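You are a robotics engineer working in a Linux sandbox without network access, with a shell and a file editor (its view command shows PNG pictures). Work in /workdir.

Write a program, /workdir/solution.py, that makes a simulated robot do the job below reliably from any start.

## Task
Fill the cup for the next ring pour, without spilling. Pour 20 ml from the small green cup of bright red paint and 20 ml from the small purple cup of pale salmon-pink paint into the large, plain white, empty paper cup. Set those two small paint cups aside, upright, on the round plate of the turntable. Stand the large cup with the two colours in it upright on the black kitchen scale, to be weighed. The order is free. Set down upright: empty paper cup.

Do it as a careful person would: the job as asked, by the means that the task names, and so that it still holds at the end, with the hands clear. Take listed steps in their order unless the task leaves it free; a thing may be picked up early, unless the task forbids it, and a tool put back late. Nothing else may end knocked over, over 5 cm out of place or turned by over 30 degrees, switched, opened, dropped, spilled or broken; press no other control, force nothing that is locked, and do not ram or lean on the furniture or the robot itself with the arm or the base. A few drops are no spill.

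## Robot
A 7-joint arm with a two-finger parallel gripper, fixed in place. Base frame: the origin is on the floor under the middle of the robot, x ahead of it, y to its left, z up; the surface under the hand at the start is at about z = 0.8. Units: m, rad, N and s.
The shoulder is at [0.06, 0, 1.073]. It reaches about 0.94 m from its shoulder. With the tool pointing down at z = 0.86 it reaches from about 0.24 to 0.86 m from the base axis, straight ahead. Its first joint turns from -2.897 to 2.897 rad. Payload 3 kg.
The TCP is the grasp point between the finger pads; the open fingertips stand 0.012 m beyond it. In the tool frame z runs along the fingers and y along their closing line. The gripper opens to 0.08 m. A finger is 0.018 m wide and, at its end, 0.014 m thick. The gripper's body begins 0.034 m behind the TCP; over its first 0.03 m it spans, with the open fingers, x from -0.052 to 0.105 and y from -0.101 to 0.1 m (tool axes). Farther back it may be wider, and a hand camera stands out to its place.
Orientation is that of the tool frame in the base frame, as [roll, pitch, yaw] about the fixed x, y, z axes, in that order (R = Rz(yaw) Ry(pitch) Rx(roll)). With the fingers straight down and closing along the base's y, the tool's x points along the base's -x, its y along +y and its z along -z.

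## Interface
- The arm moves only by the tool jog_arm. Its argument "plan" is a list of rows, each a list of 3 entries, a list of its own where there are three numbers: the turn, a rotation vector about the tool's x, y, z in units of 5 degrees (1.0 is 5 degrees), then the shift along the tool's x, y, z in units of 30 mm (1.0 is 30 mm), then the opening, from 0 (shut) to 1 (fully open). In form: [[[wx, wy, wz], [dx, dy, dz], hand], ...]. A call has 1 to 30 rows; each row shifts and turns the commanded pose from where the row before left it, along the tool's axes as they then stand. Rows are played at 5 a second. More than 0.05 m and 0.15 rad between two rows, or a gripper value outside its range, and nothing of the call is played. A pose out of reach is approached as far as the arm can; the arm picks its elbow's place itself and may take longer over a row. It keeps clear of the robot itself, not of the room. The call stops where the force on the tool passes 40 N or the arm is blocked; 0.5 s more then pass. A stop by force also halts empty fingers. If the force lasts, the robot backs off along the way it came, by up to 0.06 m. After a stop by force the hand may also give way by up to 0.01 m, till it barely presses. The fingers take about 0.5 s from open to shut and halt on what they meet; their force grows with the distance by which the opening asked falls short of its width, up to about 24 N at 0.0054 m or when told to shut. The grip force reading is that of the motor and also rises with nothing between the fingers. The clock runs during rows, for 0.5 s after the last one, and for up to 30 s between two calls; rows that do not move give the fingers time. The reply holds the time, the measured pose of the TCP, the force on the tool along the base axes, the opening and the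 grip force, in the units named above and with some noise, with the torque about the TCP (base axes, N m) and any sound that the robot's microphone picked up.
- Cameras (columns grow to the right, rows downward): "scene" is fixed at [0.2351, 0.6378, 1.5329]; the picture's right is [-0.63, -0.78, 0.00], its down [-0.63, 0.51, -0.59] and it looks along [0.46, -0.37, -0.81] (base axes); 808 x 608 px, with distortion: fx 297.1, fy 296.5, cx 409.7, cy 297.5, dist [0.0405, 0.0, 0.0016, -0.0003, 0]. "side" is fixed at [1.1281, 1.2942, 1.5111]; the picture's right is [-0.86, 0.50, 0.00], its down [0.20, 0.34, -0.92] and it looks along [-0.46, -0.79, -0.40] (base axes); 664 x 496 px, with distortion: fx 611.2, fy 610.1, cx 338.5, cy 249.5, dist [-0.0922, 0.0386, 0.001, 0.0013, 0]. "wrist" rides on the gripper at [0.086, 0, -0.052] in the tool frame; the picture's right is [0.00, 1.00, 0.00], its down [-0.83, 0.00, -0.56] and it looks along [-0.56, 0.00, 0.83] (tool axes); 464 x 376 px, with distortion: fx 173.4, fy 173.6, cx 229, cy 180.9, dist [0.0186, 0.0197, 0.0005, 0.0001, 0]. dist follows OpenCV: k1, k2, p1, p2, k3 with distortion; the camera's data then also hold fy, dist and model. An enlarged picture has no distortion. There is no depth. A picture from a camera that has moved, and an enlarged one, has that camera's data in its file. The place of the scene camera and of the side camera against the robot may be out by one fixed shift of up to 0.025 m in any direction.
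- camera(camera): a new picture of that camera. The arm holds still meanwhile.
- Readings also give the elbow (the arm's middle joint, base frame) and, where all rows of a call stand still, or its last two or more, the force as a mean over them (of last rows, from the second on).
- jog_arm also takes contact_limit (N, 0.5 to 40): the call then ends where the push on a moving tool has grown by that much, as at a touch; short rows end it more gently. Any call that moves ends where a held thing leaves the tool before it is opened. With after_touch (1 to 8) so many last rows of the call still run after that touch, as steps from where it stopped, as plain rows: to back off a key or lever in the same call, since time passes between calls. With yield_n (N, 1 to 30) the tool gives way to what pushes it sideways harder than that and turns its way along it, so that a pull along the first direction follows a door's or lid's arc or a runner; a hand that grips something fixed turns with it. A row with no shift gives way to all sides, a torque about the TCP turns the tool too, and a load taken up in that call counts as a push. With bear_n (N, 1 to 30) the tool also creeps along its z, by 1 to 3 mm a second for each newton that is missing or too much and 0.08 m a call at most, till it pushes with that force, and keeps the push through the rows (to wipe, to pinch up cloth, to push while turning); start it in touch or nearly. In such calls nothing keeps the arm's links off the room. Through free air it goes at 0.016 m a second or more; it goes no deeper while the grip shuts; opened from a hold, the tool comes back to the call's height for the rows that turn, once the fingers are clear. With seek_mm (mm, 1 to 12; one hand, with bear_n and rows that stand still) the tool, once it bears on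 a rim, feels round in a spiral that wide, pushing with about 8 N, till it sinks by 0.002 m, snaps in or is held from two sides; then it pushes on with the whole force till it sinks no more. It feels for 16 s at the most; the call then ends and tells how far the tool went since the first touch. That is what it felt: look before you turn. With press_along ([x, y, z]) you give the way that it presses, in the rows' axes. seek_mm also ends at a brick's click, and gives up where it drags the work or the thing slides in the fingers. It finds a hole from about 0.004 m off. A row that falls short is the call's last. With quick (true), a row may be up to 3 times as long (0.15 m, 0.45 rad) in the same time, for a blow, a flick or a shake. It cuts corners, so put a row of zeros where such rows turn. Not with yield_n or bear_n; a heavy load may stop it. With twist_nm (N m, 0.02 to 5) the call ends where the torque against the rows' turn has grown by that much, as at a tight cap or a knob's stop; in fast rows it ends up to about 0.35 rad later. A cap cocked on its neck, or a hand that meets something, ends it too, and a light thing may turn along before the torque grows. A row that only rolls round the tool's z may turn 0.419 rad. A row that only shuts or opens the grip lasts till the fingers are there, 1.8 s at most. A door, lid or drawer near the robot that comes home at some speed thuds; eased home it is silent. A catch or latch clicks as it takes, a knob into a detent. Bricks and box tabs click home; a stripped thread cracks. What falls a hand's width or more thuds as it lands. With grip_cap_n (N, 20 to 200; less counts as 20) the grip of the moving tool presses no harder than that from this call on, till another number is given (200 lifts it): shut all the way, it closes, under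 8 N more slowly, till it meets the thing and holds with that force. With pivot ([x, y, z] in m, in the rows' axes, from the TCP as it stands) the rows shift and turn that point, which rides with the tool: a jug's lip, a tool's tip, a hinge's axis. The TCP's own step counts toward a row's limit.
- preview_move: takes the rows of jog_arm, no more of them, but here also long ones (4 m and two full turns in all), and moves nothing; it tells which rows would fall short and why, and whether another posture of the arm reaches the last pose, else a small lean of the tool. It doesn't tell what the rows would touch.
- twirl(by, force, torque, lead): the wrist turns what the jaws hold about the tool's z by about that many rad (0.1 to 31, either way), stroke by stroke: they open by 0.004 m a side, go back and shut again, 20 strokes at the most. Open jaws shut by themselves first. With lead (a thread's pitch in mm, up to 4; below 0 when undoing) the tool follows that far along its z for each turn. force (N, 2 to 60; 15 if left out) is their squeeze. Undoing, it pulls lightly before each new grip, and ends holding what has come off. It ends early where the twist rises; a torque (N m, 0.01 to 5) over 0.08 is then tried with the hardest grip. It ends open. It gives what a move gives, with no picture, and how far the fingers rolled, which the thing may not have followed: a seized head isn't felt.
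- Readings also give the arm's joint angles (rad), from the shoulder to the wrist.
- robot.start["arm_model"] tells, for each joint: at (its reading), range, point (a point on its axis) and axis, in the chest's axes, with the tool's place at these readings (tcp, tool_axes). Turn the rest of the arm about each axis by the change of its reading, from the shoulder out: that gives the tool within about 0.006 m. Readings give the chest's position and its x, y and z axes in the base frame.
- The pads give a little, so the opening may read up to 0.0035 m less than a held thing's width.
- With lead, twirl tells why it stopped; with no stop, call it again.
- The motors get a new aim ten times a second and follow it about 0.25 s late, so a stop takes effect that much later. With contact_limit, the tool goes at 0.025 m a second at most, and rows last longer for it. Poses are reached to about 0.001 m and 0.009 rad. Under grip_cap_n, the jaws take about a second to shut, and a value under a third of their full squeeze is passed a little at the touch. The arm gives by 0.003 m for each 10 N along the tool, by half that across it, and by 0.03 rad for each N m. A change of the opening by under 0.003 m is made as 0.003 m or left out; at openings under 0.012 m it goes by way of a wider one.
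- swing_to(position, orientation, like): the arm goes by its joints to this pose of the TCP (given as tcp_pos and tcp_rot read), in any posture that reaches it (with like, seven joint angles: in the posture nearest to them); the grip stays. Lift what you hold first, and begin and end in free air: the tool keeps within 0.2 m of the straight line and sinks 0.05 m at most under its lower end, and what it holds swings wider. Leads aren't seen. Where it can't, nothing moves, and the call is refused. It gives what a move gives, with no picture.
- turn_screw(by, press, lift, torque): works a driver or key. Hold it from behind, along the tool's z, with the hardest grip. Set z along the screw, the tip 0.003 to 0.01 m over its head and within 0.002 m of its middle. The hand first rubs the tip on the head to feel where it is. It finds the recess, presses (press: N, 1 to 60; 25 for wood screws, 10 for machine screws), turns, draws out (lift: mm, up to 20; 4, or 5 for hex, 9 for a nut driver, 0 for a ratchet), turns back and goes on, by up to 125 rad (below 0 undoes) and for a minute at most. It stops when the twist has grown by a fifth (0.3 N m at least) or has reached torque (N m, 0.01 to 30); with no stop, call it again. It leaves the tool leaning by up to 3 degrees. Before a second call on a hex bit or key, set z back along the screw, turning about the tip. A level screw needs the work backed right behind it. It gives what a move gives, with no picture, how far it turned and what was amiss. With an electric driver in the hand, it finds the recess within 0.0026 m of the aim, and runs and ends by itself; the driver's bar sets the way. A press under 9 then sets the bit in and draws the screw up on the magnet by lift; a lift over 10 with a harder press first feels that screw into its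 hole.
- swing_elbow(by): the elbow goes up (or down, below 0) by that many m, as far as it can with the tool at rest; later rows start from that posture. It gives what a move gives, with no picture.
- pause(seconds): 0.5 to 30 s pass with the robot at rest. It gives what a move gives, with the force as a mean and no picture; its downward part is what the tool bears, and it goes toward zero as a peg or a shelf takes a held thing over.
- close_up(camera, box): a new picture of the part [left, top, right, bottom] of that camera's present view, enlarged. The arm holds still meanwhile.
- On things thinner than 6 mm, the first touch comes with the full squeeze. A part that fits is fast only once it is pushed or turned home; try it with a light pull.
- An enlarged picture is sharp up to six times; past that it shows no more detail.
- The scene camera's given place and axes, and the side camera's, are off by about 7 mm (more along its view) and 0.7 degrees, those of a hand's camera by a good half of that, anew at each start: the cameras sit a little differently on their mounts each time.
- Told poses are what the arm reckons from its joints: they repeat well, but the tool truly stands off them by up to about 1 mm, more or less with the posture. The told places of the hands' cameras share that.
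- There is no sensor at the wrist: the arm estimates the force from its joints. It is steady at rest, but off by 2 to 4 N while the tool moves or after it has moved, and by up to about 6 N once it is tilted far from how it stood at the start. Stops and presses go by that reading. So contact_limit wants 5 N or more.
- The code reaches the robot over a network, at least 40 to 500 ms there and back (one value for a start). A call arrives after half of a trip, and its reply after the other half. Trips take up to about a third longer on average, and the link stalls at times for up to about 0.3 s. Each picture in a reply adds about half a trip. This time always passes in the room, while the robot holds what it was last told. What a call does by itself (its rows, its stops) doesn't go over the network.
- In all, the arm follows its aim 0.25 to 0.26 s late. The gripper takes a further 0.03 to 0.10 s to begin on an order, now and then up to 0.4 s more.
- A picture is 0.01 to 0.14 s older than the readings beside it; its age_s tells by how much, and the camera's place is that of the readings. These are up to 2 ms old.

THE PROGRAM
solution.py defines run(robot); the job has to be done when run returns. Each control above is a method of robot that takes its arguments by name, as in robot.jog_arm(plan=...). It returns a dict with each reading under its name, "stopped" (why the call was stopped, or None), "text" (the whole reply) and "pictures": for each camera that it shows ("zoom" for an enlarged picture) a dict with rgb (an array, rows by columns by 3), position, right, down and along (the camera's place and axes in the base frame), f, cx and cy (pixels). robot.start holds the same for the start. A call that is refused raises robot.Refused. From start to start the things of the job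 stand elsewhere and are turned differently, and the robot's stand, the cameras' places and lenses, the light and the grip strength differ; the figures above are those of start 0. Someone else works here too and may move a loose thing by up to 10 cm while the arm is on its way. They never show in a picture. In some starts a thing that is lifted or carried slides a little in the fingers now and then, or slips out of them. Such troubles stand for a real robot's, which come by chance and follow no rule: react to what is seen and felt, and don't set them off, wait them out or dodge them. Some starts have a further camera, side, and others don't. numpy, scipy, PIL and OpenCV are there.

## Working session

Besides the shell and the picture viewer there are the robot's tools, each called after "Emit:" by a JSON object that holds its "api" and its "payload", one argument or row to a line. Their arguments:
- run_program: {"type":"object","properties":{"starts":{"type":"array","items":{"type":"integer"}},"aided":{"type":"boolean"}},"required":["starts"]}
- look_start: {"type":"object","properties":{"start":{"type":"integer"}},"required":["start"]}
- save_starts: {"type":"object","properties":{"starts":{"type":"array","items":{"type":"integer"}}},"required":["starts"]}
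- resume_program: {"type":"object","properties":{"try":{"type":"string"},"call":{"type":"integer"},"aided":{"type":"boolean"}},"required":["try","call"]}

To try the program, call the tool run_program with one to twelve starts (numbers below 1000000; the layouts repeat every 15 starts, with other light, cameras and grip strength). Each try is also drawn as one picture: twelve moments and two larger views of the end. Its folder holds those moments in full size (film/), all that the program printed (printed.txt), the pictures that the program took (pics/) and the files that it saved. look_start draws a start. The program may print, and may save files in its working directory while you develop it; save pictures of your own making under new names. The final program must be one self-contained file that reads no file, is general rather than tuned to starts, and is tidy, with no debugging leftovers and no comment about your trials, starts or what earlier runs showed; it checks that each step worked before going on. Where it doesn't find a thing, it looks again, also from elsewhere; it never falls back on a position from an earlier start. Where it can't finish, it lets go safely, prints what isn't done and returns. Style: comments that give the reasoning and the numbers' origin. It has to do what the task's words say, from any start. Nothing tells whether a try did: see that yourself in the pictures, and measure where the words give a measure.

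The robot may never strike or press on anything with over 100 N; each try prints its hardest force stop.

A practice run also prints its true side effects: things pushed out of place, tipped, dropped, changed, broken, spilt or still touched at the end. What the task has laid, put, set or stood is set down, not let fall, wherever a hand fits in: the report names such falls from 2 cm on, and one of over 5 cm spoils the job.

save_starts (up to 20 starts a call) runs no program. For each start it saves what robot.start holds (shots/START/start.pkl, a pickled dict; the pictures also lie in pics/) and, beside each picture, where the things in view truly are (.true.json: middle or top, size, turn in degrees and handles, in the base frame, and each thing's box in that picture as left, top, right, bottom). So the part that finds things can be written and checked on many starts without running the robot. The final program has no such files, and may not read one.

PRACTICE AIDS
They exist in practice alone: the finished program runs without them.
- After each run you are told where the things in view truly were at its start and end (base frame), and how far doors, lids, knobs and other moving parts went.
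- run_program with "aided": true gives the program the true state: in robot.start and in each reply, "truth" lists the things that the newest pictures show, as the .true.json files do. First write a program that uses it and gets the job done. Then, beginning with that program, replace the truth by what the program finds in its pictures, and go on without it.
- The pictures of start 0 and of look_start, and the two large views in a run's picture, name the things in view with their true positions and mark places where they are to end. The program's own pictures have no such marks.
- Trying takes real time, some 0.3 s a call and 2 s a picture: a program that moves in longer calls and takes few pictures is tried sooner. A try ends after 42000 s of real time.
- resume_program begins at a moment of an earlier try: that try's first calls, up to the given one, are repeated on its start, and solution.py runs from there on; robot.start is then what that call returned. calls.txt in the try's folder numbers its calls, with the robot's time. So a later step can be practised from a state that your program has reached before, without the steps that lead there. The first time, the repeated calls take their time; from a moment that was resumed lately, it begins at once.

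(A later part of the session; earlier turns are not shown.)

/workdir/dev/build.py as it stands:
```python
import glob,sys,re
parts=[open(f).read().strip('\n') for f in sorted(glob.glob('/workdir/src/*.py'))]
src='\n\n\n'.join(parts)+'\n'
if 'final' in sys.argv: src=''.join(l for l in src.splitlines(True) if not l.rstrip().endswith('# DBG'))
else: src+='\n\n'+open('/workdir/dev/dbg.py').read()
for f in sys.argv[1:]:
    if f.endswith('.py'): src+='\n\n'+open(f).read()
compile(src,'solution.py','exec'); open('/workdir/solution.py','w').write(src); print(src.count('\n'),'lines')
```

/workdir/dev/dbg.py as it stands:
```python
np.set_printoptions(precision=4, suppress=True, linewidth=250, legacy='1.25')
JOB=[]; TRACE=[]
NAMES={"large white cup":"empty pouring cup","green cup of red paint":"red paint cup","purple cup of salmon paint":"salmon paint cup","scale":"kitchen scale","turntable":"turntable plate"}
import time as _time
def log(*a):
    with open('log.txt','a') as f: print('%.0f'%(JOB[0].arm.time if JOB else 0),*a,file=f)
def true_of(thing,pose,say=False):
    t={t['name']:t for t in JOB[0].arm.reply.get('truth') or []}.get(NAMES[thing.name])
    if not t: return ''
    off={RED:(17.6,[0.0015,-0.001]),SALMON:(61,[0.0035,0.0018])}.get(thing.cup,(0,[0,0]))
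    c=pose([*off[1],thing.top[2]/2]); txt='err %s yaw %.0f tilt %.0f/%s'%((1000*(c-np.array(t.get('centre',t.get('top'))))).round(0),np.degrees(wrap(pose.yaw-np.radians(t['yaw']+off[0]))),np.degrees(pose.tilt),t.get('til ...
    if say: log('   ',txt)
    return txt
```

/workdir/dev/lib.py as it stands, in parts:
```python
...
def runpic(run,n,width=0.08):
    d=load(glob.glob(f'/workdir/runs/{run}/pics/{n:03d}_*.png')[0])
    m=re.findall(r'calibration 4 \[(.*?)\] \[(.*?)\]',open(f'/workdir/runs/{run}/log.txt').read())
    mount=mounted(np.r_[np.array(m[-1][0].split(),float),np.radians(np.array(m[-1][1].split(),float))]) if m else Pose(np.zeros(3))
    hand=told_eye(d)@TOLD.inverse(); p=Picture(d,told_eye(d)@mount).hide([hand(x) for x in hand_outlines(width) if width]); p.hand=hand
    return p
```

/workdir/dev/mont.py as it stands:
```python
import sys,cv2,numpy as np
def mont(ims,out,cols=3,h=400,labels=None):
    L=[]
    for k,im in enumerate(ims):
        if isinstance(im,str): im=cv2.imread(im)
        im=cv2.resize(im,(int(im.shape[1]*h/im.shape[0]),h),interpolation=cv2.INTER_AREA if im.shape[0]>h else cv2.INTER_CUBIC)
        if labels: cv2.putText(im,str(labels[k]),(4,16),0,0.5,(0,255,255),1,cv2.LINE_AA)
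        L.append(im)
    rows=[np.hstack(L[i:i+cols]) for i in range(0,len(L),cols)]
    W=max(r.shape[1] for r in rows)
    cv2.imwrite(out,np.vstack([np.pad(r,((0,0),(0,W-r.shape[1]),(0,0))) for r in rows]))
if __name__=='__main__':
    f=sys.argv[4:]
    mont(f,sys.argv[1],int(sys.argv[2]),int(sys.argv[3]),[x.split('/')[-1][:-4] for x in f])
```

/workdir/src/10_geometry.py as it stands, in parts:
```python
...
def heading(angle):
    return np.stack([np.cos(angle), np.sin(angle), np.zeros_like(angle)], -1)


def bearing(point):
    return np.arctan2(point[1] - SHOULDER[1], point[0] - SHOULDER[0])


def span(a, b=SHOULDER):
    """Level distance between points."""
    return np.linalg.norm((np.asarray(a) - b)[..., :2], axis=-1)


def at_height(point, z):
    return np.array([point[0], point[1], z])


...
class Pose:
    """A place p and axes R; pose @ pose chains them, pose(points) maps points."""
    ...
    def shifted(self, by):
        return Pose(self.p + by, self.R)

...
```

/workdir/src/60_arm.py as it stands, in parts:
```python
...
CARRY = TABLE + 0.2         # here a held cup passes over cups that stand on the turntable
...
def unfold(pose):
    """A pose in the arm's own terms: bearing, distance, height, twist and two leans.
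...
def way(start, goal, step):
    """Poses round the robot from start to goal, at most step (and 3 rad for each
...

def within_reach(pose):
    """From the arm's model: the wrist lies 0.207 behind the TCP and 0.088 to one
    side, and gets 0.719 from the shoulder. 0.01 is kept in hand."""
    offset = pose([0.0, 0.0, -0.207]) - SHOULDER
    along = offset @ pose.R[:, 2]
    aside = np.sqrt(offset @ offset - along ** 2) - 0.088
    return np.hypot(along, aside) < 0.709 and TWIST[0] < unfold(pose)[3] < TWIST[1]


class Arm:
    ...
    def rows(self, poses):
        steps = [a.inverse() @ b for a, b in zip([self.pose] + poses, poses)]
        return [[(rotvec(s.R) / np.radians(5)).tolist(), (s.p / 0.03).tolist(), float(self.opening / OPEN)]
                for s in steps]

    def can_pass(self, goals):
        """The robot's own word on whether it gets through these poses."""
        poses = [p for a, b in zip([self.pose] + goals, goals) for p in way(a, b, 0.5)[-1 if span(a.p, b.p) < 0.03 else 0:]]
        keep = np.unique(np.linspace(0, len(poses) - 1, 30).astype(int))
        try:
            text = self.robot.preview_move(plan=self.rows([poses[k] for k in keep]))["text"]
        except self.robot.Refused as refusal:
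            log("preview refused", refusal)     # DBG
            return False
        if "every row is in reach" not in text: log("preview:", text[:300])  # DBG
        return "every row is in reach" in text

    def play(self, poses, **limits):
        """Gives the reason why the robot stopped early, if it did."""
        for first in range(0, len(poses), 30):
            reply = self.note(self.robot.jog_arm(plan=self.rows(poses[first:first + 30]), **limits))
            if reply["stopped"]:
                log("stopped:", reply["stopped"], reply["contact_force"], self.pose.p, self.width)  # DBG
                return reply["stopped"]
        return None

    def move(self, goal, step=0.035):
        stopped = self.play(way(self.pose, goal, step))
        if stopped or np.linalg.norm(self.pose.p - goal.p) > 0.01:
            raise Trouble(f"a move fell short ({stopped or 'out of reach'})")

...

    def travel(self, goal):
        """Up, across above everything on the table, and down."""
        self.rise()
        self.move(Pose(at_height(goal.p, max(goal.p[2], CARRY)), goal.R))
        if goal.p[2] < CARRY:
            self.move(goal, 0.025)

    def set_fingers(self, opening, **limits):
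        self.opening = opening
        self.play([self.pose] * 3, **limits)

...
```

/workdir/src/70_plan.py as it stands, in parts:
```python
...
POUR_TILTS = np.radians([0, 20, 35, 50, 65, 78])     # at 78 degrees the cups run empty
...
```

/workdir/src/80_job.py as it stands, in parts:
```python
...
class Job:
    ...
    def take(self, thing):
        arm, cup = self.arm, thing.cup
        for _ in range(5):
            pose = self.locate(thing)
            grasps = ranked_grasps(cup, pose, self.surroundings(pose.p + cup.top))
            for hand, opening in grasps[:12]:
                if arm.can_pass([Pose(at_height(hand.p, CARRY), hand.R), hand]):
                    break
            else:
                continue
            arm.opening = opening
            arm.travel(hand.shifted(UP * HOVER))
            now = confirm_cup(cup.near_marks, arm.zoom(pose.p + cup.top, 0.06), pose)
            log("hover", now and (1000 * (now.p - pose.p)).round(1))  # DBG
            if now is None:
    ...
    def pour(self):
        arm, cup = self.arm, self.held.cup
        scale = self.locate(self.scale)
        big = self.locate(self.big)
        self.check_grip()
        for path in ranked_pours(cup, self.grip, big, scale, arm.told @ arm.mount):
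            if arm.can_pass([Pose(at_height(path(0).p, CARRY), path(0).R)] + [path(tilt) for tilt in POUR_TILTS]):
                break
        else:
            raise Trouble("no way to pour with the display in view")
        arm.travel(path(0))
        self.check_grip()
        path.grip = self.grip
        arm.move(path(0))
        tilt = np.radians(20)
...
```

Emit:
{"api": "run_program", "payload": {
  "starts": [0],
  "aided": true
}}

```text
start 0: the program ran to its end; ended at 246 s after 300 calls; force stops 0; side effects: none; picture: runs/013_start0/film.png
truly, at the start (base frame, m): red paint cup middle [0.911, 0.15, 0.827], turned -90.0 degrees; empty pouring cup middle [0.595, 0.201, 0.842], turned 87.0 degrees; turntable plate top [0.45, 0.53, 0.87], turned -90.0 degrees; salmon paint cup middle [0.603, 0.068, 0.827], turned -59.0 degrees; kitchen scale pan top [0.468, -0.1, 0.818], turned -90.0 degrees; kitchen scale middle [0.45, -0.1, 0.809], turned -90.0 degrees; kitchen scale tare button middle [0.364, -0.155, 0.819], slid to -0.0 (shut 0.0, open 0.002); navy paint cup middle [0.732, 0.063, 0.827], turned -90.0 degrees
truly, at the end (base frame, m): red paint cup middle [0.911, 0.15, 0.827], turned -90.0 degrees; empty pouring cup middle [0.486, -0.099, 0.86], turned 69.0 degrees; turntable plate top [0.45, 0.53, 0.87], turned -90.0 degrees; salmon paint cup middle [0.416, 0.472, 0.898], turned 18.0 degrees; kitchen scale pan top [0.468, -0.1, 0.818], turned -90.0 degrees; magenta paint cup middle [0.824, 0.144, 0.827], turned -90.0 degrees; rose paint cup middle [0.811, 0.076, 0.827], turned -90.0 degrees; navy paint cup middle [0.732, 0.063, 0.827], turned -90.0 degrees; torch gas knob middle [1.053, 0.108, 0.956], turned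 to 0.0 degrees (shut 0.0, open 120.0); torch ignition button middle [1.077, 0.117, 0.933], slid to -0.0 (shut 0.0, open 0.005); gold paint cup middle [0.967, 0.126, 0.827], turned -90.0 degrees; butane torch middle [1.032, 0.1, 0.875], turned -160.0 degrees; second leg lock middle [1.043, 0.013, 0.875], turned to -0.0 degrees (shut 0.0, open 70.0); second tripod leg middle [1.068, -0.009, 0.905], slid to -0.0 (shut 0.0, open 0.18); small empty cup middle [0.72, 0.41, 0.827], turned -90.0 degrees; wet painting middle [0.868, -0.179, 0.826], turned -96.0 degrees
truly, parts that move: kitchen scale tare button slides from 0 (shut) to 2 (open) mm: -0 at the start, -0 to -0 on the way, -0 at the end; turntable turns from 0 (shut) to 360 (open) degrees: -0 at the start, -0.1 to -0 on the way, -0.1 at the end; torch gas knob turns from 0 (shut) to 120 (open) degrees: 0 at the start, 0 to 0 on the way, 0 at the end; torch ignition button slides from 0 (shut) to 5 (open) mm: -0 at the start, -0 to -0 on the way, -0 at the end; second leg lock turns from 0 (shut) to 70 (open) degrees: -0 at the start, -0 to -0 on the way, -0 at the end; airbrush trigger slides from 0 (shut) to 4 (open) mm: -0 at the start, -0 to -0 on the way, -0 at the end; second tripod leg slides from 0 (shut) to 180 (open) mm: -0 at the start, -0 to -0 on the way, -0 at the end
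Not done: the green cup of red paint could not be taken
```

```bash
cd /workdir && tail -n +7 runs/013_start0/log.txt | grep -v "^[0-9]* *err" | cut -c1-1000 | sed 's/the force on the tool changed.*got//; s/ cup of [a-z]* paint//'
```

```text
43 located large white cup [0.5959 0.2025 0.8   ] 1 err [1. 1. 0.] yaw -86 tilt 0/0
50 grasps 26 [(0.0361, 0.026, [0.07, 0.14, -0.0]), (0.0731, 0.026, [-0.07, -0.14, 0.0])]
55 hover [0.2 0.6 0. ]
61 shut 0.0046 24.2 [0.6, 0.1, 0.6]
61 grip [1.   1.   1.   0.93] [-0.3  0.4 -1.2] [-0.1  0.5  0. ]
63 grip [1.  1.  0.9 1. ] [ 0.1  0.  -0.4] [-0.2  0.1 -0. ]
65 grip [1.   0.95 0.88 0.98] [-0.1 -0.1  0.2] [ 0.4 -0.2  0. ]
69 located scale [ 0.4512 -0.0998  0.818 ] 0 err [1. 0. 9.] yaw 90 tilt 0/0
73 grip [0.91 0.95 0.71 0.98] [ 0.7 -0.1  0.1] [-0.1  0.6 -0. ]
77 stopped: stopped in row 9:  [1.4, 1.5, 1.2] [ 0.4885 -0.1367  0.89  ] 0.0046
77 down stopped in row 9:  [0.3 0.1 1.1] [1.4, 1.5, 1.2]
85 located purple [0.5993 0.0659 0.8   ] 2 err [-0. -0.  1.] yaw -0 tilt 0/0
91 grasps 132 [(0.0541, 0.063, [-0.09, -0.0, -0.1]), (0.062, 0.065, [0.09, -0.0, -0.1])]
97 hover [-0.2  0.2  0. ]
103 shut 0.0473 19.4 [0.6, 1.5, 1.3]
103 grip [0.81 0.82 0.83 0.82] [ 0.9  0.9 -0.2] [ 1.  -0.3 -7.4]
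105 grip [0.8  0.79 0.79 0.8 ] [-1.3  0.2  0.7] [ 0.3 -0.4  1.1]
108 grip [0.78 0.78 0.76 0.75] [ 0.  -0.1 -0.1] [-0.5 -0.  -0.6]
112 located scale [ 0.4514 -0.0997  0.818 ] 0 err [1. 0. 9.] yaw 90 tilt 0/0
114 located large white cup [ 0.4862 -0.0987  0.818 ] -3 err [0. 0. 0.] yaw -72 tilt 0/0
114 grip [0.75 0.77 0.77 0.79] [ 0.4 -0.1  0.2] [0.4 0.1 0.6]
114 pours [(0.14, 35), (0.14, 40), (0.12, 30), (0.12, 45)]
119 grip [0.79 0.82 0.84 0.65] [-2.7  0.4  0.5] [-0.5 -0.9  0.8]
165 pour 8 [(0.0, 20.0, 20.0, 0), (1.2, 21.5, 21.4, 0), (2.2, 23.0, 23.2, 0), (3.3, 24.5, 24.3, 0), (4.3, 26.0, 26.1, 0), (5.3, 27.5, 27.3, 0), (6.3, 29.0, 29.2, 0), (7.3, 30.5, 30.1, 0), (8.5, 32.0, 32.1, 0), (9.6, 33.5, 33.8, 0), (10.6, 35.0, 35.0, 0), (11.6, 36.5, 36.3, 0), (12.6, 38.0, 38.1, 0), (13.6, 39.5, 39.7, 0), (14.7, 41.0, 41.0, 0), (15.7, 42.5, 42.2, 1), (16.7, 43.5, 43.6, 1), (17.7, 44.5, 44.3, 2), (18.8, 45.5, 45.5, 4), (19.8, 46.5, 46.6, 6), (20.9, 47.5, 47.6, 8), (22.1, 48.5, 48.6, 11), (23.2, 49.5, 49.4, 13), (24.2, 50.2, 50.5, 14), (25.2, 51.2, 51.0, 15), (26.2, 52.2, 52.4, 17), (27.4, 52.7, 52.4, 19), (28.7, 52.7, 52.4, 20), (30.0, 52.7, 52.4, 21), (31.1, 52.9, 52.9, 20), (32.1, 53.7, 53.7, 22), (33.1, 54.0, 54.1, 24), (34.9, 33), (36.8, 30), (38.6, 30), (40.4, 30)]
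165 grip [0.81 0.89 0.78 0.84] [ 1.4  0.8 -0.8] [-1.7 -0.2  6.8]
175 located turntable [0.4518 0.5317 0.87  ] 0 err [2. 2. 0.] yaw 90 tilt 0/None
179 grip [0.91 0.9  0.92 0.84] [-0.8 -0.8  0.7] [0.3 0.2 1.8]
185 stopped: stopped in row 12:  [0.0, -0.9, 2.1] [0.4179 0.4687 0.9098] 0.0472
185 down stopped in row 12:  [0.6 0.2 0.3] [0.0, -0.9, 2.1]
194 located green [0.9121 0.1539 0.8   ] -72 err [1. 2. 1.] yaw 0 tilt 0/0
201 grasps 38 [(0.008, 0.08, [2.93, -0.0, 0.45]), (0.0071, 0.076, [2.75, -0.0, 0.45])]
201 preview: would fall short: row 2, 3 (row 2: the arm is stretched; short by 0.032 m and 0.489 rad; another posture of the arm reaches the last pose)
201 preview: would fall short: row 2, 3, 4 (row 2: the arm is stretched; short by 0.033 m and 0.489 rad; another posture of the arm reaches the last pose)
201 preview: would fall short: row 2, 3 (row 2: the arm is stretched; short by 0.032 m and 0.489 rad; another posture of the arm reaches the last pose)
201 preview: would fall short: row 2, 3 (row 2: the arm is stretched; short by 0.032 m and 0.489 rad; another posture of the arm reaches the last pose)
201 preview: would fall short: row 2, 3, 4 (row 2: the arm is stretched; short by 0.035 m and 0.489 rad; another posture of the arm reaches the last pose)
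201 preview: would fall short: row 2, 3, 4 (row 2: the arm is stretched; short by 0.033 m and 0.489 rad; another posture of the arm reaches the last pose)
201 preview: would fall short: row 2, 3 (row 2: the arm is stretched; short by 0.033 m and 0.489 rad; another posture of the arm reaches the last pose)
201 preview: would fall short: row 2, 3, 4 (row 2: the arm is stretched; short by 0.007 m and 0.105 rad; another posture of the arm reaches the last pose)
201 preview: would fall short: row 2, 3, 4 (row 2: the arm is stretched; short by 0.035 m and 0.489 rad; another posture of the arm reaches the last pose)
201 preview: would fall short: row 2, 3 (row 2: the arm is stretched; short by 0.035 m and 0.524 rad; another posture of the arm reaches the last pose)
201 preview: would fall short: row 2, 3, 4 (row 2: the arm is stretched; short by 0.038 m and 0.541 rad; another posture of the arm reaches the last pose)
201 preview: would fall short: row 2, 3 (row 2: the arm is stretched; short by 0.032 m and 0.489 rad; another posture of the arm reaches the last pose)
205 located green [0.9109 0.1535 0.8   ] -72 err [-1.  2.  1.] yaw 0 tilt 0/0
211 grasps 28 [(0.0064, 0.069, [2.58, 0.0, 0.5]), (0.005, 0.076, [2.75, 0.0, 0.45])]
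211 preview: would fall short: row 2, 3, 4 (row 2: the arm is stretched; short by 0.032 m and 0.436 rad; another posture of the arm reaches the last pose)
211 preview: would fall short: row 2, 3 (row 2: the arm is stretched; short by 0.028 m and 0.401 rad; another posture of the arm reaches the last pose)
211 preview: would fall short: row 2, 3, 4 (row 2: the arm is stretched; short by 0.032 m and 0.436 rad; another posture of the arm reaches the last pose)
211 preview: would fall short: row 2, 3 (row 2: the arm is stretched; short by 0.028 m and 0.419 rad; another posture of the arm reaches the last pose)
211 preview: would fall short: row 2, 3, 4 (row 2: the arm is stretched; short by 0.032 m and 0.436 rad; another posture of the arm reaches the last pose)
211 preview: would fall short: row 2, 3 (row 2: the arm is stretched; short by 0.028 m and 0.401 rad; another posture of the arm reaches the last pose)
211 preview: would fall short: row 2, 3, 4 (row 2: the arm is stretched; short by 0.034 m and 0.454 rad; another posture of the arm reaches the last pose)
211 preview: would fall short: row 2, 3, 4 (row 2: the arm is stretched; short by 0.037 m and 0.489 rad; another posture of the arm reaches the last pose)
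211 preview: would fall short: row 2, 3 (row 2: the arm is stretched; short by 0.028 m and 0.419 rad; another posture of the arm reaches the last pose)
211 preview: would fall short: row 2, 3, 4 (row 2: the arm is stretched; short by 0.032 m and 0.436 rad; another posture of the arm reaches the last pose)
211 preview: would fall short: row 2, 3, 4 (row 2: the arm is stretched; short by 0.034 m and 0.454 rad; another posture of the arm reaches the last pose)
211 preview: would fall short: row 2, 3 (row 2: the arm is stretched; short by 0.028 m and 0.419 rad; another posture of the arm reaches the last pose)
215 located green [0.9123 0.1543 0.8   ] -72 err [1. 3. 1.] yaw 0 tilt 0/0
222 grasps 36 [(0.009, 0.076, [2.75, 0.0, 0.45]), (0.0092, 0.08, [2.93, 0.0, 0.45])]
222 preview: would fall short: row 2, 3, 4 (row 2: the arm is stretched; short by 0.031 m and 0.454 rad; another posture of the arm reaches the last pose)
222 preview: would fall short: row 2, 3, 4 (row 2: the arm is stretched; short by 0.004 m and 0.052 rad; another posture of the arm reaches the last pose)
222 preview: would fall short: row 2, 3, 4 (row 2: the arm is stretched; short by 0.033 m and 0.454 rad; another posture of the arm reaches the last pose)
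222 preview: would fall short: row 2, 3, 4 (row 2: the arm is stretched; short by 0.004 m and 0.052 rad; another posture of the arm reaches the last pose)
222 preview: would fall short: row 2, 3, 4 (row 2: the arm is stretched; short by 0.031 m and 0.454 rad; another posture of the arm reaches the last pose)
222 preview: would fall short: row 2, 3 (row 2: the arm is stretched; short by 0.033 m and 0.489 rad; another posture of the arm reaches the last pose)
222 preview: would fall short: row 2, 3, 4 (row 2: the arm is stretched; short by 0.033 m and 0.454 rad; another posture of the arm reaches the last pose)
222 preview: would fall short: row 2, 3, 4 (row 2: the arm is stretched; short by 0.006 m and 0.087 rad; another posture of the arm reaches the last pose)
222 preview: would fall short: row 2, 3, 4 (row 2: the arm is stretched; short by 0.033 m and 0.454 rad; another posture of the arm reaches the last pose)
222 preview: would fall short: row 2, 3, 4 (row 2: the arm is stretched; short by 0.035 m and 0.506 rad; another posture of the arm reaches the last pose)
222 preview: would fall short: row 2, 3, 4 (row 2: the arm is stretched; short by 0.004 m and 0.052 rad; another posture of the arm reaches the last pose)
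222 preview: would fall short: row 2, 3, 4 (row 2: the arm is stretched; short by 0.031 m and 0.454 rad; another posture of the arm reaches the last pose)
226 located green [0.9121 0.1541 0.8   ] -72 err [1. 2. 1.] yaw 0 tilt 0/0
233 grasps 36 [(0.009, 0.076, [2.75, -0.0, 0.45]), (0.0092, 0.08, [2.93, -0.0, 0.45])]
233 preview: would fall short: row 2, 3, 4 (row 2: the arm is stretched; short by 0.031 m and 0.454 rad; another posture of the arm reaches the last pose)
233 preview: would fall short: row 2, 3, 4 (row 2: the arm is stretched; short by 0.004 m and 0.052 rad; another posture of the arm reaches the last pose)
233 preview: would fall short: row 2, 3, 4 (row 2: the arm is stretched; short by 0.032 m and 0.454 rad; another posture of the arm reaches the last pose)
233 preview: would fall short: row 2, 3, 4 (row 2: the arm is stretched; short by 0.004 m and 0.052 rad; another posture of the arm reaches the last pose)
233 preview: would fall short: row 2, 3, 4 (row 2: the arm is stretched; short by 0.031 m and 0.454 rad; another posture of the arm reaches the last pose)
233 preview: would fall short: row 2, 3 (row 2: the arm is stretched; short by 0.033 m and 0.489 rad; another posture of the arm reaches the last pose)
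233 preview: would fall short: row 2, 3, 4 (row 2: the arm is stretched; short by 0.032 m and 0.454 rad; another posture of the arm reaches the last pose)
233 preview: would fall short: row 2, 3, 4 (row 2: the arm is stretched; short by 0.006 m and 0.087 rad; another posture of the arm reaches the last pose)
233 preview: would fall short: row 2, 3, 4 (row 2: the arm is stretched; short by 0.032 m and 0.454 rad; another posture of the arm reaches the last pose)
233 preview: would fall short: row 2, 3, 4 (row 2: the arm is stretched; short by 0.035 m and 0.506 rad; another posture of the arm reaches the last pose)
233 preview: would fall short: row 2, 3, 4 (row 2: the arm is stretched; short by 0.004 m and 0.052 rad; another posture of the arm reaches the last pose)
233 preview: would fall short: row 2, 3 (row 2: the arm is stretched; short by 0.031 m and 0.454 rad; another posture of the arm reaches the last pose)
237 located green [0.9121 0.1542 0.8   ] -72 err [1. 2. 1.] yaw 0 tilt 0/0
243 grasps 32 [(0.0047, 0.069, [2.58, -0.0, 0.5]), (0.0055, 0.069, [2.58, -0.0, 0.5])]
243 preview: would fall short: row 2, 3, 4 (row 2: the arm is stretched; short by 0.032 m and 0.454 rad; another posture of the arm reaches the last pose)
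243 preview: would fall short: row 2, 3, 4 (row 2: the arm is stretched; short by 0.032 m and 0.454 rad; another posture of the arm reaches the last pose)
243 preview: would fall short: row 3, 4 (row 3: the arm is stretched; short by 0.065 m and 1.012 rad; another posture of the arm reaches the last pose)
243 preview: would fall short: row 2, 3 (row 2: the arm is stretched; short by 0.029 m and 0.401 rad; another posture of the arm reaches the last pose)
243 preview: would fall short: row 2, 3, 4 (row 2: the arm is stretched; short by 0.034 m and 0.454 rad; another posture of the arm reaches the last pose)
243 preview: would fall short: row 2, 3, 4 (row 2: the arm is stretched; short by 0.032 m and 0.454 rad; another posture of the arm reaches the last pose)
243 preview: would fall short: row 2, 3, 4 (row 2: the arm is stretched; short by 0.034 m and 0.454 rad; another posture of the arm reaches the last pose)
243 preview: would fall short: row 2, 3, 4 (row 2: the arm is stretched; short by 0.032 m and 0.454 rad; another posture of the arm reaches the last pose)
243 preview: would fall short: row 3, 4 (row 3: the arm is stretched; short by 0.065 m and 1.012 rad; another posture of the arm reaches the last pose)
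243 preview: would fall short: row 2, 3, 4 (row 2: the arm is stretched; short by 0.037 m and 0.489 rad; another posture of the arm reaches the last pose)
243 preview: would fall short: row 2, 3 (row 2: the arm is stretched; short by 0.029 m and 0.401 rad; another posture of the arm reaches the last pose)
243 preview: would fall short: row 2, 3, 4 (row 2: the arm is stretched; short by 0.034 m and 0.454 rad; another posture of the arm reaches the last pose)
```

```bash
cd /workdir && python3 - <<'E'
s=open('src/60_arm.py').read()
a=s.index("    def can_pass"); b=s.index("    def play")
s=s[:a]+'''    def can_travel(self, goal, then=()):
        """The robot's own word on whether it gets to the goal, and on through further poses."""
        stops = [self.pose] + route(self.pose, goal)
        poses = [pose for a, b in zip(stops, stops[1:]) for pose in way(a, b, 0.3)[1:]] + list(then)
        keep = np.unique(np.linspace(0, len(poses) - 1, 30).astype(int))
        try:
            text = self.robot.preview_move(plan=self.rows([poses[k] for k in keep]))["text"]
        except self.robot.Refused:
            log("preview refused")     # DBG
            return False
        if "every row is in reach" not in text: log("preview:", len(keep), text[18:110])  # DBG
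        return "every row is in reach" in text

'''+s[b:]
a=s.index("    def travel"); b=s.index("    def set_fingers")
s=s[:a]+'''    def travel(self, goal):
        for stop in route(self.pose, goal):
            self.move(stop)

'''+s[b:]
s=s.replace('''def within_reach''','''def route(start, goal):
    """Stops on the way to a goal: up, across above everything on the table, and down.
    A wide turn of the hand is made within 0.66 of the shoulder, where all turns reach."""
    high = [Pose(at_height(pose.p, max(pose.p[2], CARRY)), pose.R) for pose in (start, goal)]
    near = [pose.shifted(-heading(bearing(pose.p)) * max(span(pose.p) - 0.66, 0)) for pose in high]
    wide = np.linalg.norm(unfold(goal)[3:] - unfold(start)[3:]) > 0.5
    stops = [high[0]] + near * int(wide) + [high[1], goal]
    return [b for a, b in zip([start] + stops, stops) if np.abs(unfold(a) - unfold(b)).max() > 0.002]


def within_reach''')
s=s.replace("for pose in way(a, b, 0.3)[1:]] + list(then)","for pose in way(a, b, 0.3)[1:]] + [goal, *then]")
open('src/60_arm.py','w').write(s)
s=open('src/80_job.py').read()
s=s.replace("arm.can_pass([Pose(at_height(hand.p, CARRY), hand.R), hand])","arm.can_travel(hand)")
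s=s.replace("arm.can_pass([Pose(at_height(path(0).p, CARRY), path(0).R)] + [path(tilt) for tilt in POUR_TILTS])","arm.can_travel(path(0), [path(tilt) for tilt in POUR_TILTS])")
open('src/80_job.py','w').write(s)
E
cat > dev/show.sh <<'E'
#!/bin/bash
# show.sh run_dir [grep -v pattern]
grep -v "^[0-9]* *err" /workdir/runs/$1/log.txt | grep -Ev "${2:-survey}" | sed 's/the force on the tool changed.*got//; s/ cup of [a-z]* paint//; s/  */ /g; s/, /,/g' | awk '{k=$2; if(k==p && (k=="preview:"||k=="preview")) next; p=k; print}' | cut -c1-${3:-700}
E
chmod +x dev/show.sh; python3 dev/build.py; grep -n "18[0-9]\.[0-9] s\|19[0-2]\.[0-9] s" runs/013_start0/calls.txt | cut -c1-60; ls runs/013_start0/pics/*.png | sed 's/.*\///; s/_zoom.png//' | tr '\n' ' ' | cut -c330-700
```

```text
1262 lines
181:181 181.9 s jog_arm
182:182 184.9 s jog_arm
183:183 186.4 s jog_arm
184:184 188.4 s jog_arm
185:185 189.8 s jog_arm
159 161 163 165 168 170 172 174 176 178 180 183 185 187 189 191 194 196 201 205 213 214 217 219 221 223 237 238 241 243 245 247 261 262 264 267 269 271 285 286 288 291 293 295 309 310 312 314 316 319 
```

Emit:
{"api": "resume_program", "payload": {
  "try": "runs/013_start0",
  "call": 1,
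  "aided": true
}}

```text
start 0: the program crashed; ended at 3 s after 0 calls; force stops 0; side effects: none; picture: runs/014_start0/film.png
truly, at the start (base frame, m): red paint cup middle [0.911, 0.15, 0.827], turned -90.0 degrees; empty pouring cup middle [0.595, 0.201, 0.842], turned 87.0 degrees; turntable plate top [0.45, 0.53, 0.87], turned -90.0 degrees; salmon paint cup middle [0.603, 0.068, 0.827], turned -59.0 degrees; kitchen scale pan top [0.468, -0.1, 0.818], turned -90.0 degrees; kitchen scale middle [0.45, -0.1, 0.809], turned -90.0 degrees; kitchen scale tare button middle [0.364, -0.155, 0.819], slid to -0.0 (shut 0.0, open 0.002); navy paint cup middle [0.732, 0.063, 0.827], turned -90.0 degrees
truly, at the end (base frame, m): red paint cup middle [0.911, 0.15, 0.827], turned -90.0 degrees; empty pouring cup middle [0.595, 0.201, 0.842], turned 87.0 degrees; turntable plate top [0.45, 0.53, 0.87], turned -90.0 degrees; salmon paint cup middle [0.603, 0.068, 0.827], turned -59.0 degrees; kitchen scale pan top [0.468, -0.1, 0.818], turned -90.0 degrees; kitchen scale tare button middle [0.364, -0.155, 0.819], slid to -0.0 (shut 0.0, open 0.002)
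truly, parts that move: kitchen scale tare button slides from 0 (shut) to 2 (open) mm: -0 at the start, -0 to -0 on the way, -0 at the end
Traceback (most recent call last):
  File "solution.py", line 1242, in run
    job = Job(robot)
  File "solution.py", line 972, in __init__
    self.arm = Arm(robot)
               ~~~^^^^^^^
  File "solution.py", line 722, in __init__
    self.lens = robot.start["pictures"]["wrist"]
                ~~~~~~~~~~~~~~~~~~~~~~~^^^^^^^^^
KeyError: 'wrist'
```

```bash
cd /workdir && ls runs | tail -1; dev/show.sh 014_start0 "survey|grip" 900 | tail -n +15
```

```text
014_start0grep: /workdir/runs/014_start0/log.txt: No such file or directory
```

```bash
cd /workdir && sed -i 's/self.lens = robot.start\["pictures"\]\["wrist"\]/self.lens = robot.camera(camera="wrist")["pictures"]["wrist"]/' src/60_arm.py && python3 dev/build.py
```

```text
1262 lines
```

Emit:
{"api": "run_program", "payload": {
  "starts": [0,1,2],
  "aided": true
}}

```text
start 0: the program ran to its end; ended at 398 s after 363 calls; force stops 0; side effects: cup red is still touched; picture: runs/015_start0/film.png
truly, at the start (base frame, m): red paint cup middle [0.911, 0.15, 0.827], turned -90.0 degrees; empty pouring cup middle [0.595, 0.201, 0.842], turned 87.0 degrees; turntable plate top [0.45, 0.53, 0.87], turned -90.0 degrees; salmon paint cup middle [0.603, 0.068, 0.827], turned -59.0 degrees; kitchen scale pan top [0.468, -0.1, 0.818], turned -90.0 degrees; kitchen scale middle [0.45, -0.1, 0.809], turned -90.0 degrees; kitchen scale tare button middle [0.364, -0.155, 0.819], slid to -0.0 (shut 0.0, open 0.002); navy paint cup middle [0.732, 0.063, 0.827], turned -90.0 degrees
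truly, at the end (base frame, m): red paint cup middle [0.763, 0.196, 1.135], turned 131.0 degrees; empty pouring cup middle [0.487, -0.099, 0.86], turned 69.0 degrees; turntable plate top [0.45, 0.53, 0.87], turned -90.0 degrees; salmon paint cup middle [0.414, 0.473, 0.898], turned 1.0 degrees; kitchen scale pan top [0.468, -0.1, 0.818], turned -90.0 degrees; magenta paint cup middle [0.824, 0.144, 0.827], turned -90.0 degrees; rose paint cup middle [0.811, 0.076, 0.827], turned -90.0 degrees; navy paint cup middle [0.732, 0.063, 0.827], turned -90.0 degrees; torch gas knob middle [1.053, 0.108, 0.956], turned to 0.0 degrees (shut 0.0, open 120.0); torch ignition button middle [1.077, 0.117, 0.933], slid to -0.0 (shut 0.0, open 0.005); gold paint cup middle [0.967, 0.126, 0.827], turned -90.0 degrees; small empty cup middle [0.72, 0.41, 0.827], turned -90.0 degrees; butane torch middle [1.032, 0.1, 0.875], turned -160.0 degrees; second leg lock middle [1.043, 0.013, 0.875], turned to -0.0 degrees (shut 0.0, open 70.0); second tripod leg middle [1.068, -0.009, 0.905], slid to -0.0 (shut 0.0, open 0.18)
truly, parts that move: kitchen scale tare button slides from 0 (shut) to 2 (open) mm: -0 at the start, -0 to -0 on the way, -0 at the end; turntable turns from 0 (shut) to 360 (open) degrees: -0 at the start, -0.6 to -0 on the way, -0.3 at the end; torch gas knob turns from 0 (shut) to 120 (open) degrees: 0 at the start, 0 to 0 on the way, 0 at the end; torch ignition button slides from 0 (shut) to 5 (open) mm: -0 at the start, -0 to -0 on the way, -0 at the end; second leg lock turns from 0 (shut) to 70 (open) degrees: -0 at the start, -0 to -0 on the way, -0 at the end; airbrush trigger slides from 0 (shut) to 4 (open) mm: -0 at the start, -0 to -0 on the way, -0 at the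 end; second tripod leg slides from 0 (shut) to 180 (open) mm: -0 at the start, -0 to -0 on the way, -0 at the end
Not done: a move fell short (out of reach)

start 1: the program ran to its end; ended at 74 s after 56 calls; force stops 0; side effects: pour cup is still touched; picture: runs/015_start1/film.png
truly, at the start (base frame, m): red paint cup middle [0.812, 0.25, 0.827], turned -90.0 degrees; empty pouring cup middle [0.476, 0.355, 0.842], turned -65.0 degrees; turntable plate top [0.35, 0.63, 0.87], turned -90.0 degrees; salmon paint cup middle [0.556, 0.177, 0.827], turned 157.0 degrees; kitchen scale pan top [0.368, 0.0, 0.818], turned -90.0 degrees; kitchen scale middle [0.35, 0.0, 0.809], turned -90.0 degrees; kitchen scale tare button middle [0.264, -0.055, 0.819], slid to -0.0 (shut 0.0, open 0.002); navy paint cup middle [0.632, 0.163, 0.827], turned -90.0 degrees; rose paint cup middle [0.711, 0.176, 0.827], turned -90.0 degrees
truly, at the end (base frame, m): red paint cup middle [0.812, 0.25, 0.827], turned -90.0 degrees; empty pouring cup middle [0.73, 0.202, 1.063], turned 3.0 degrees; turntable plate top [0.35, 0.63, 0.87], turned -90.0 degrees; salmon paint cup middle [0.556, 0.177, 0.827], turned 157.0 degrees; kitchen scale pan top [0.368, 0.0, 0.818], turned -90.0 degrees; torch gas knob middle [0.953, 0.208, 0.956], turned to 0.0 degrees (shut 0.0, open 120.0); torch ignition button middle [0.977, 0.217, 0.933], slid to -0.0 (shut 0.0, open 0.005); magenta paint cup middle [0.724, 0.244, 0.827], turned -90.0 degrees; rose paint cup middle [0.711, 0.176, 0.827], turned -90.0 degrees; gold paint cup middle [0.867, 0.226, 0.827], turned -90.0 degrees; butane torch middle [0.932, 0.2, 0.875], turned -160.0 degrees; second leg lock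 middle [0.943, 0.113, 0.875], turned to -0.0 degrees (shut 0.0, open 70.0); second tripod leg middle [0.968, 0.09, 0.905], slid to -0.0 (shut 0.0, open 0.18); navy paint cup middle [0.632, 0.163, 0.827], turned -90.0 degrees; wet painting middle [0.768, -0.079, 0.826], turned -96.0 degrees; camera tripod middle [1.104, -0.067, 1.111], turned -90.0 degrees
truly, parts that move: kitchen scale tare button slides from 0 (shut) to 2 (open) mm: -0 at the start, -0 to -0 on the way, -0 at the end; airbrush trigger slides from 0 (shut) to 4 (open) mm: -0 at the start, -0 to -0 on the way, -0 at the end; turntable turns from 0 (shut) to 360 (open) degrees: -0 at the start, -0 to -0 on the way, -0 at the end; torch gas knob turns from 0 (shut) to 120 (open) degrees: 0 at the start, 0 to 0 on the way, 0 at the end; torch ignition button slides from 0 (shut) to 5 (open) mm: -0 at the start, -0 to -0 on the way, -0 at the end; second leg lock turns from 0 (shut) to 70 (open) degrees: -0 at the start, -0 to -0 on the way, -0 at the end; second tripod leg slides from 0 (shut) to 180 (open) mm: -0 at the start, -0 to -0 on the way, -0 at the end
Not done: a move fell short (out of reach)

start 2: the program ran to its end; ended at 76 s after 63 calls; force stops 0; side effects: pour cup is still touched; picture: runs/015_start2/film.png
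truly, at the start (base frame, m): red paint cup middle [0.844, 0.209, 0.827], turned -7.0 degrees; empty pouring cup middle [0.461, 0.149, 0.842], turned 162.0 degrees; turntable plate top [0.4, 0.63, 0.87], turned -90.0 degrees; salmon paint cup middle [0.591, 0.173, 0.827], turned -140.0 degrees; kitchen scale pan top [0.418, 0.0, 0.818], turned -90.0 degrees; kitchen scale middle [0.4, 0.0, 0.809], turned -90.0 degrees; navy paint cup middle [0.682, 0.163, 0.827], turned -90.0 degrees; kitchen scale tare button middle [0.314, -0.055, 0.819], slid to -0.0 (shut 0.0, open 0.002); rose paint cup middle [0.761, 0.176, 0.827], turned -90.0 degrees; magenta paint cup middle [0.774, 0.244, 0.827], turned -90.0 degrees
truly, at the end (base frame, m): red paint cup middle [0.844, 0.209, 0.827], turned -7.0 degrees; empty pouring cup middle [0.758, -0.071, 1.062], turned -136.0 degrees; turntable plate top [0.4, 0.63, 0.87], turned -90.0 degrees; salmon paint cup middle [0.591, 0.173, 0.827], turned -140.0 degrees; kitchen scale pan top [0.418, 0.0, 0.818], turned -90.0 degrees; wet painting middle [0.818, -0.079, 0.826], turned -96.0 degrees; camera tripod middle [1.154, -0.067, 1.111], turned -90.0 degrees; first tripod leg middle [1.002, -0.221, 0.901], slid to -0.0 (shut 0.0, open 0.18); first leg lock middle [0.977, -0.246, 0.877], turned to -0.0 degrees (shut 0.0, open 70.0); second tripod leg middle [1.018, 0.09, 0.905], slid to -0.0 (shut 0.0, open 0.18); airbrush trigger middle [0.643, -0.185, 0.807], slid to -0.0 (shut 0.0, open 0.004); second leg lock middle [0.993, 0.113, 0.875], turned to -0.0 degrees (shut 0.0, open 70.0); airbrush middle [0.61, -0.191, 0.806], turned 82.0 degrees; rose paint cup middle [0.761, 0.176, 0.827], turned -90.0 degrees; torch gas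 knob middle [1.003, 0.208, 0.956], turned to 0.0 degrees (shut 0.0, open 120.0); navy paint cup middle [0.682, 0.163, 0.827], turned -90.0 degrees
truly, parts that move: kitchen scale tare button slides from 0 (shut) to 2 (open) mm: -0 at the start, -0 to -0 on the way, -0 at the end; airbrush trigger slides from 0 (shut) to 4 (open) mm: -0 at the start, -0 to -0 on the way, -0 at the end; turntable turns from 0 (shut) to 360 (open) degrees: -0 at the start, -0 to -0 on the way, -0 at the end; torch gas knob turns from 0 (shut) to 120 (open) degrees: 0 at the start, 0 to 0 on the way, 0 at the end; second leg lock turns from 0 (shut) to 70 (open) degrees: -0 at the start, -0 to -0 on the way, -0 at the end; second tripod leg slides from 0 (shut) to 180 (open) mm: -0 at the start, -0 to -0 on the way, -0 at the end; camcorder turns from 0 (shut) to -70 (open) degrees: 0.1 at the start, 0.1 to 0.1 on the way, 0.1 at the end; first tripod leg slides from 0 (shut) to 180 (open) mm: -0 at the start, -0 to -0 on the way, -0 at the end
Not done: a move fell short (out of reach)
```

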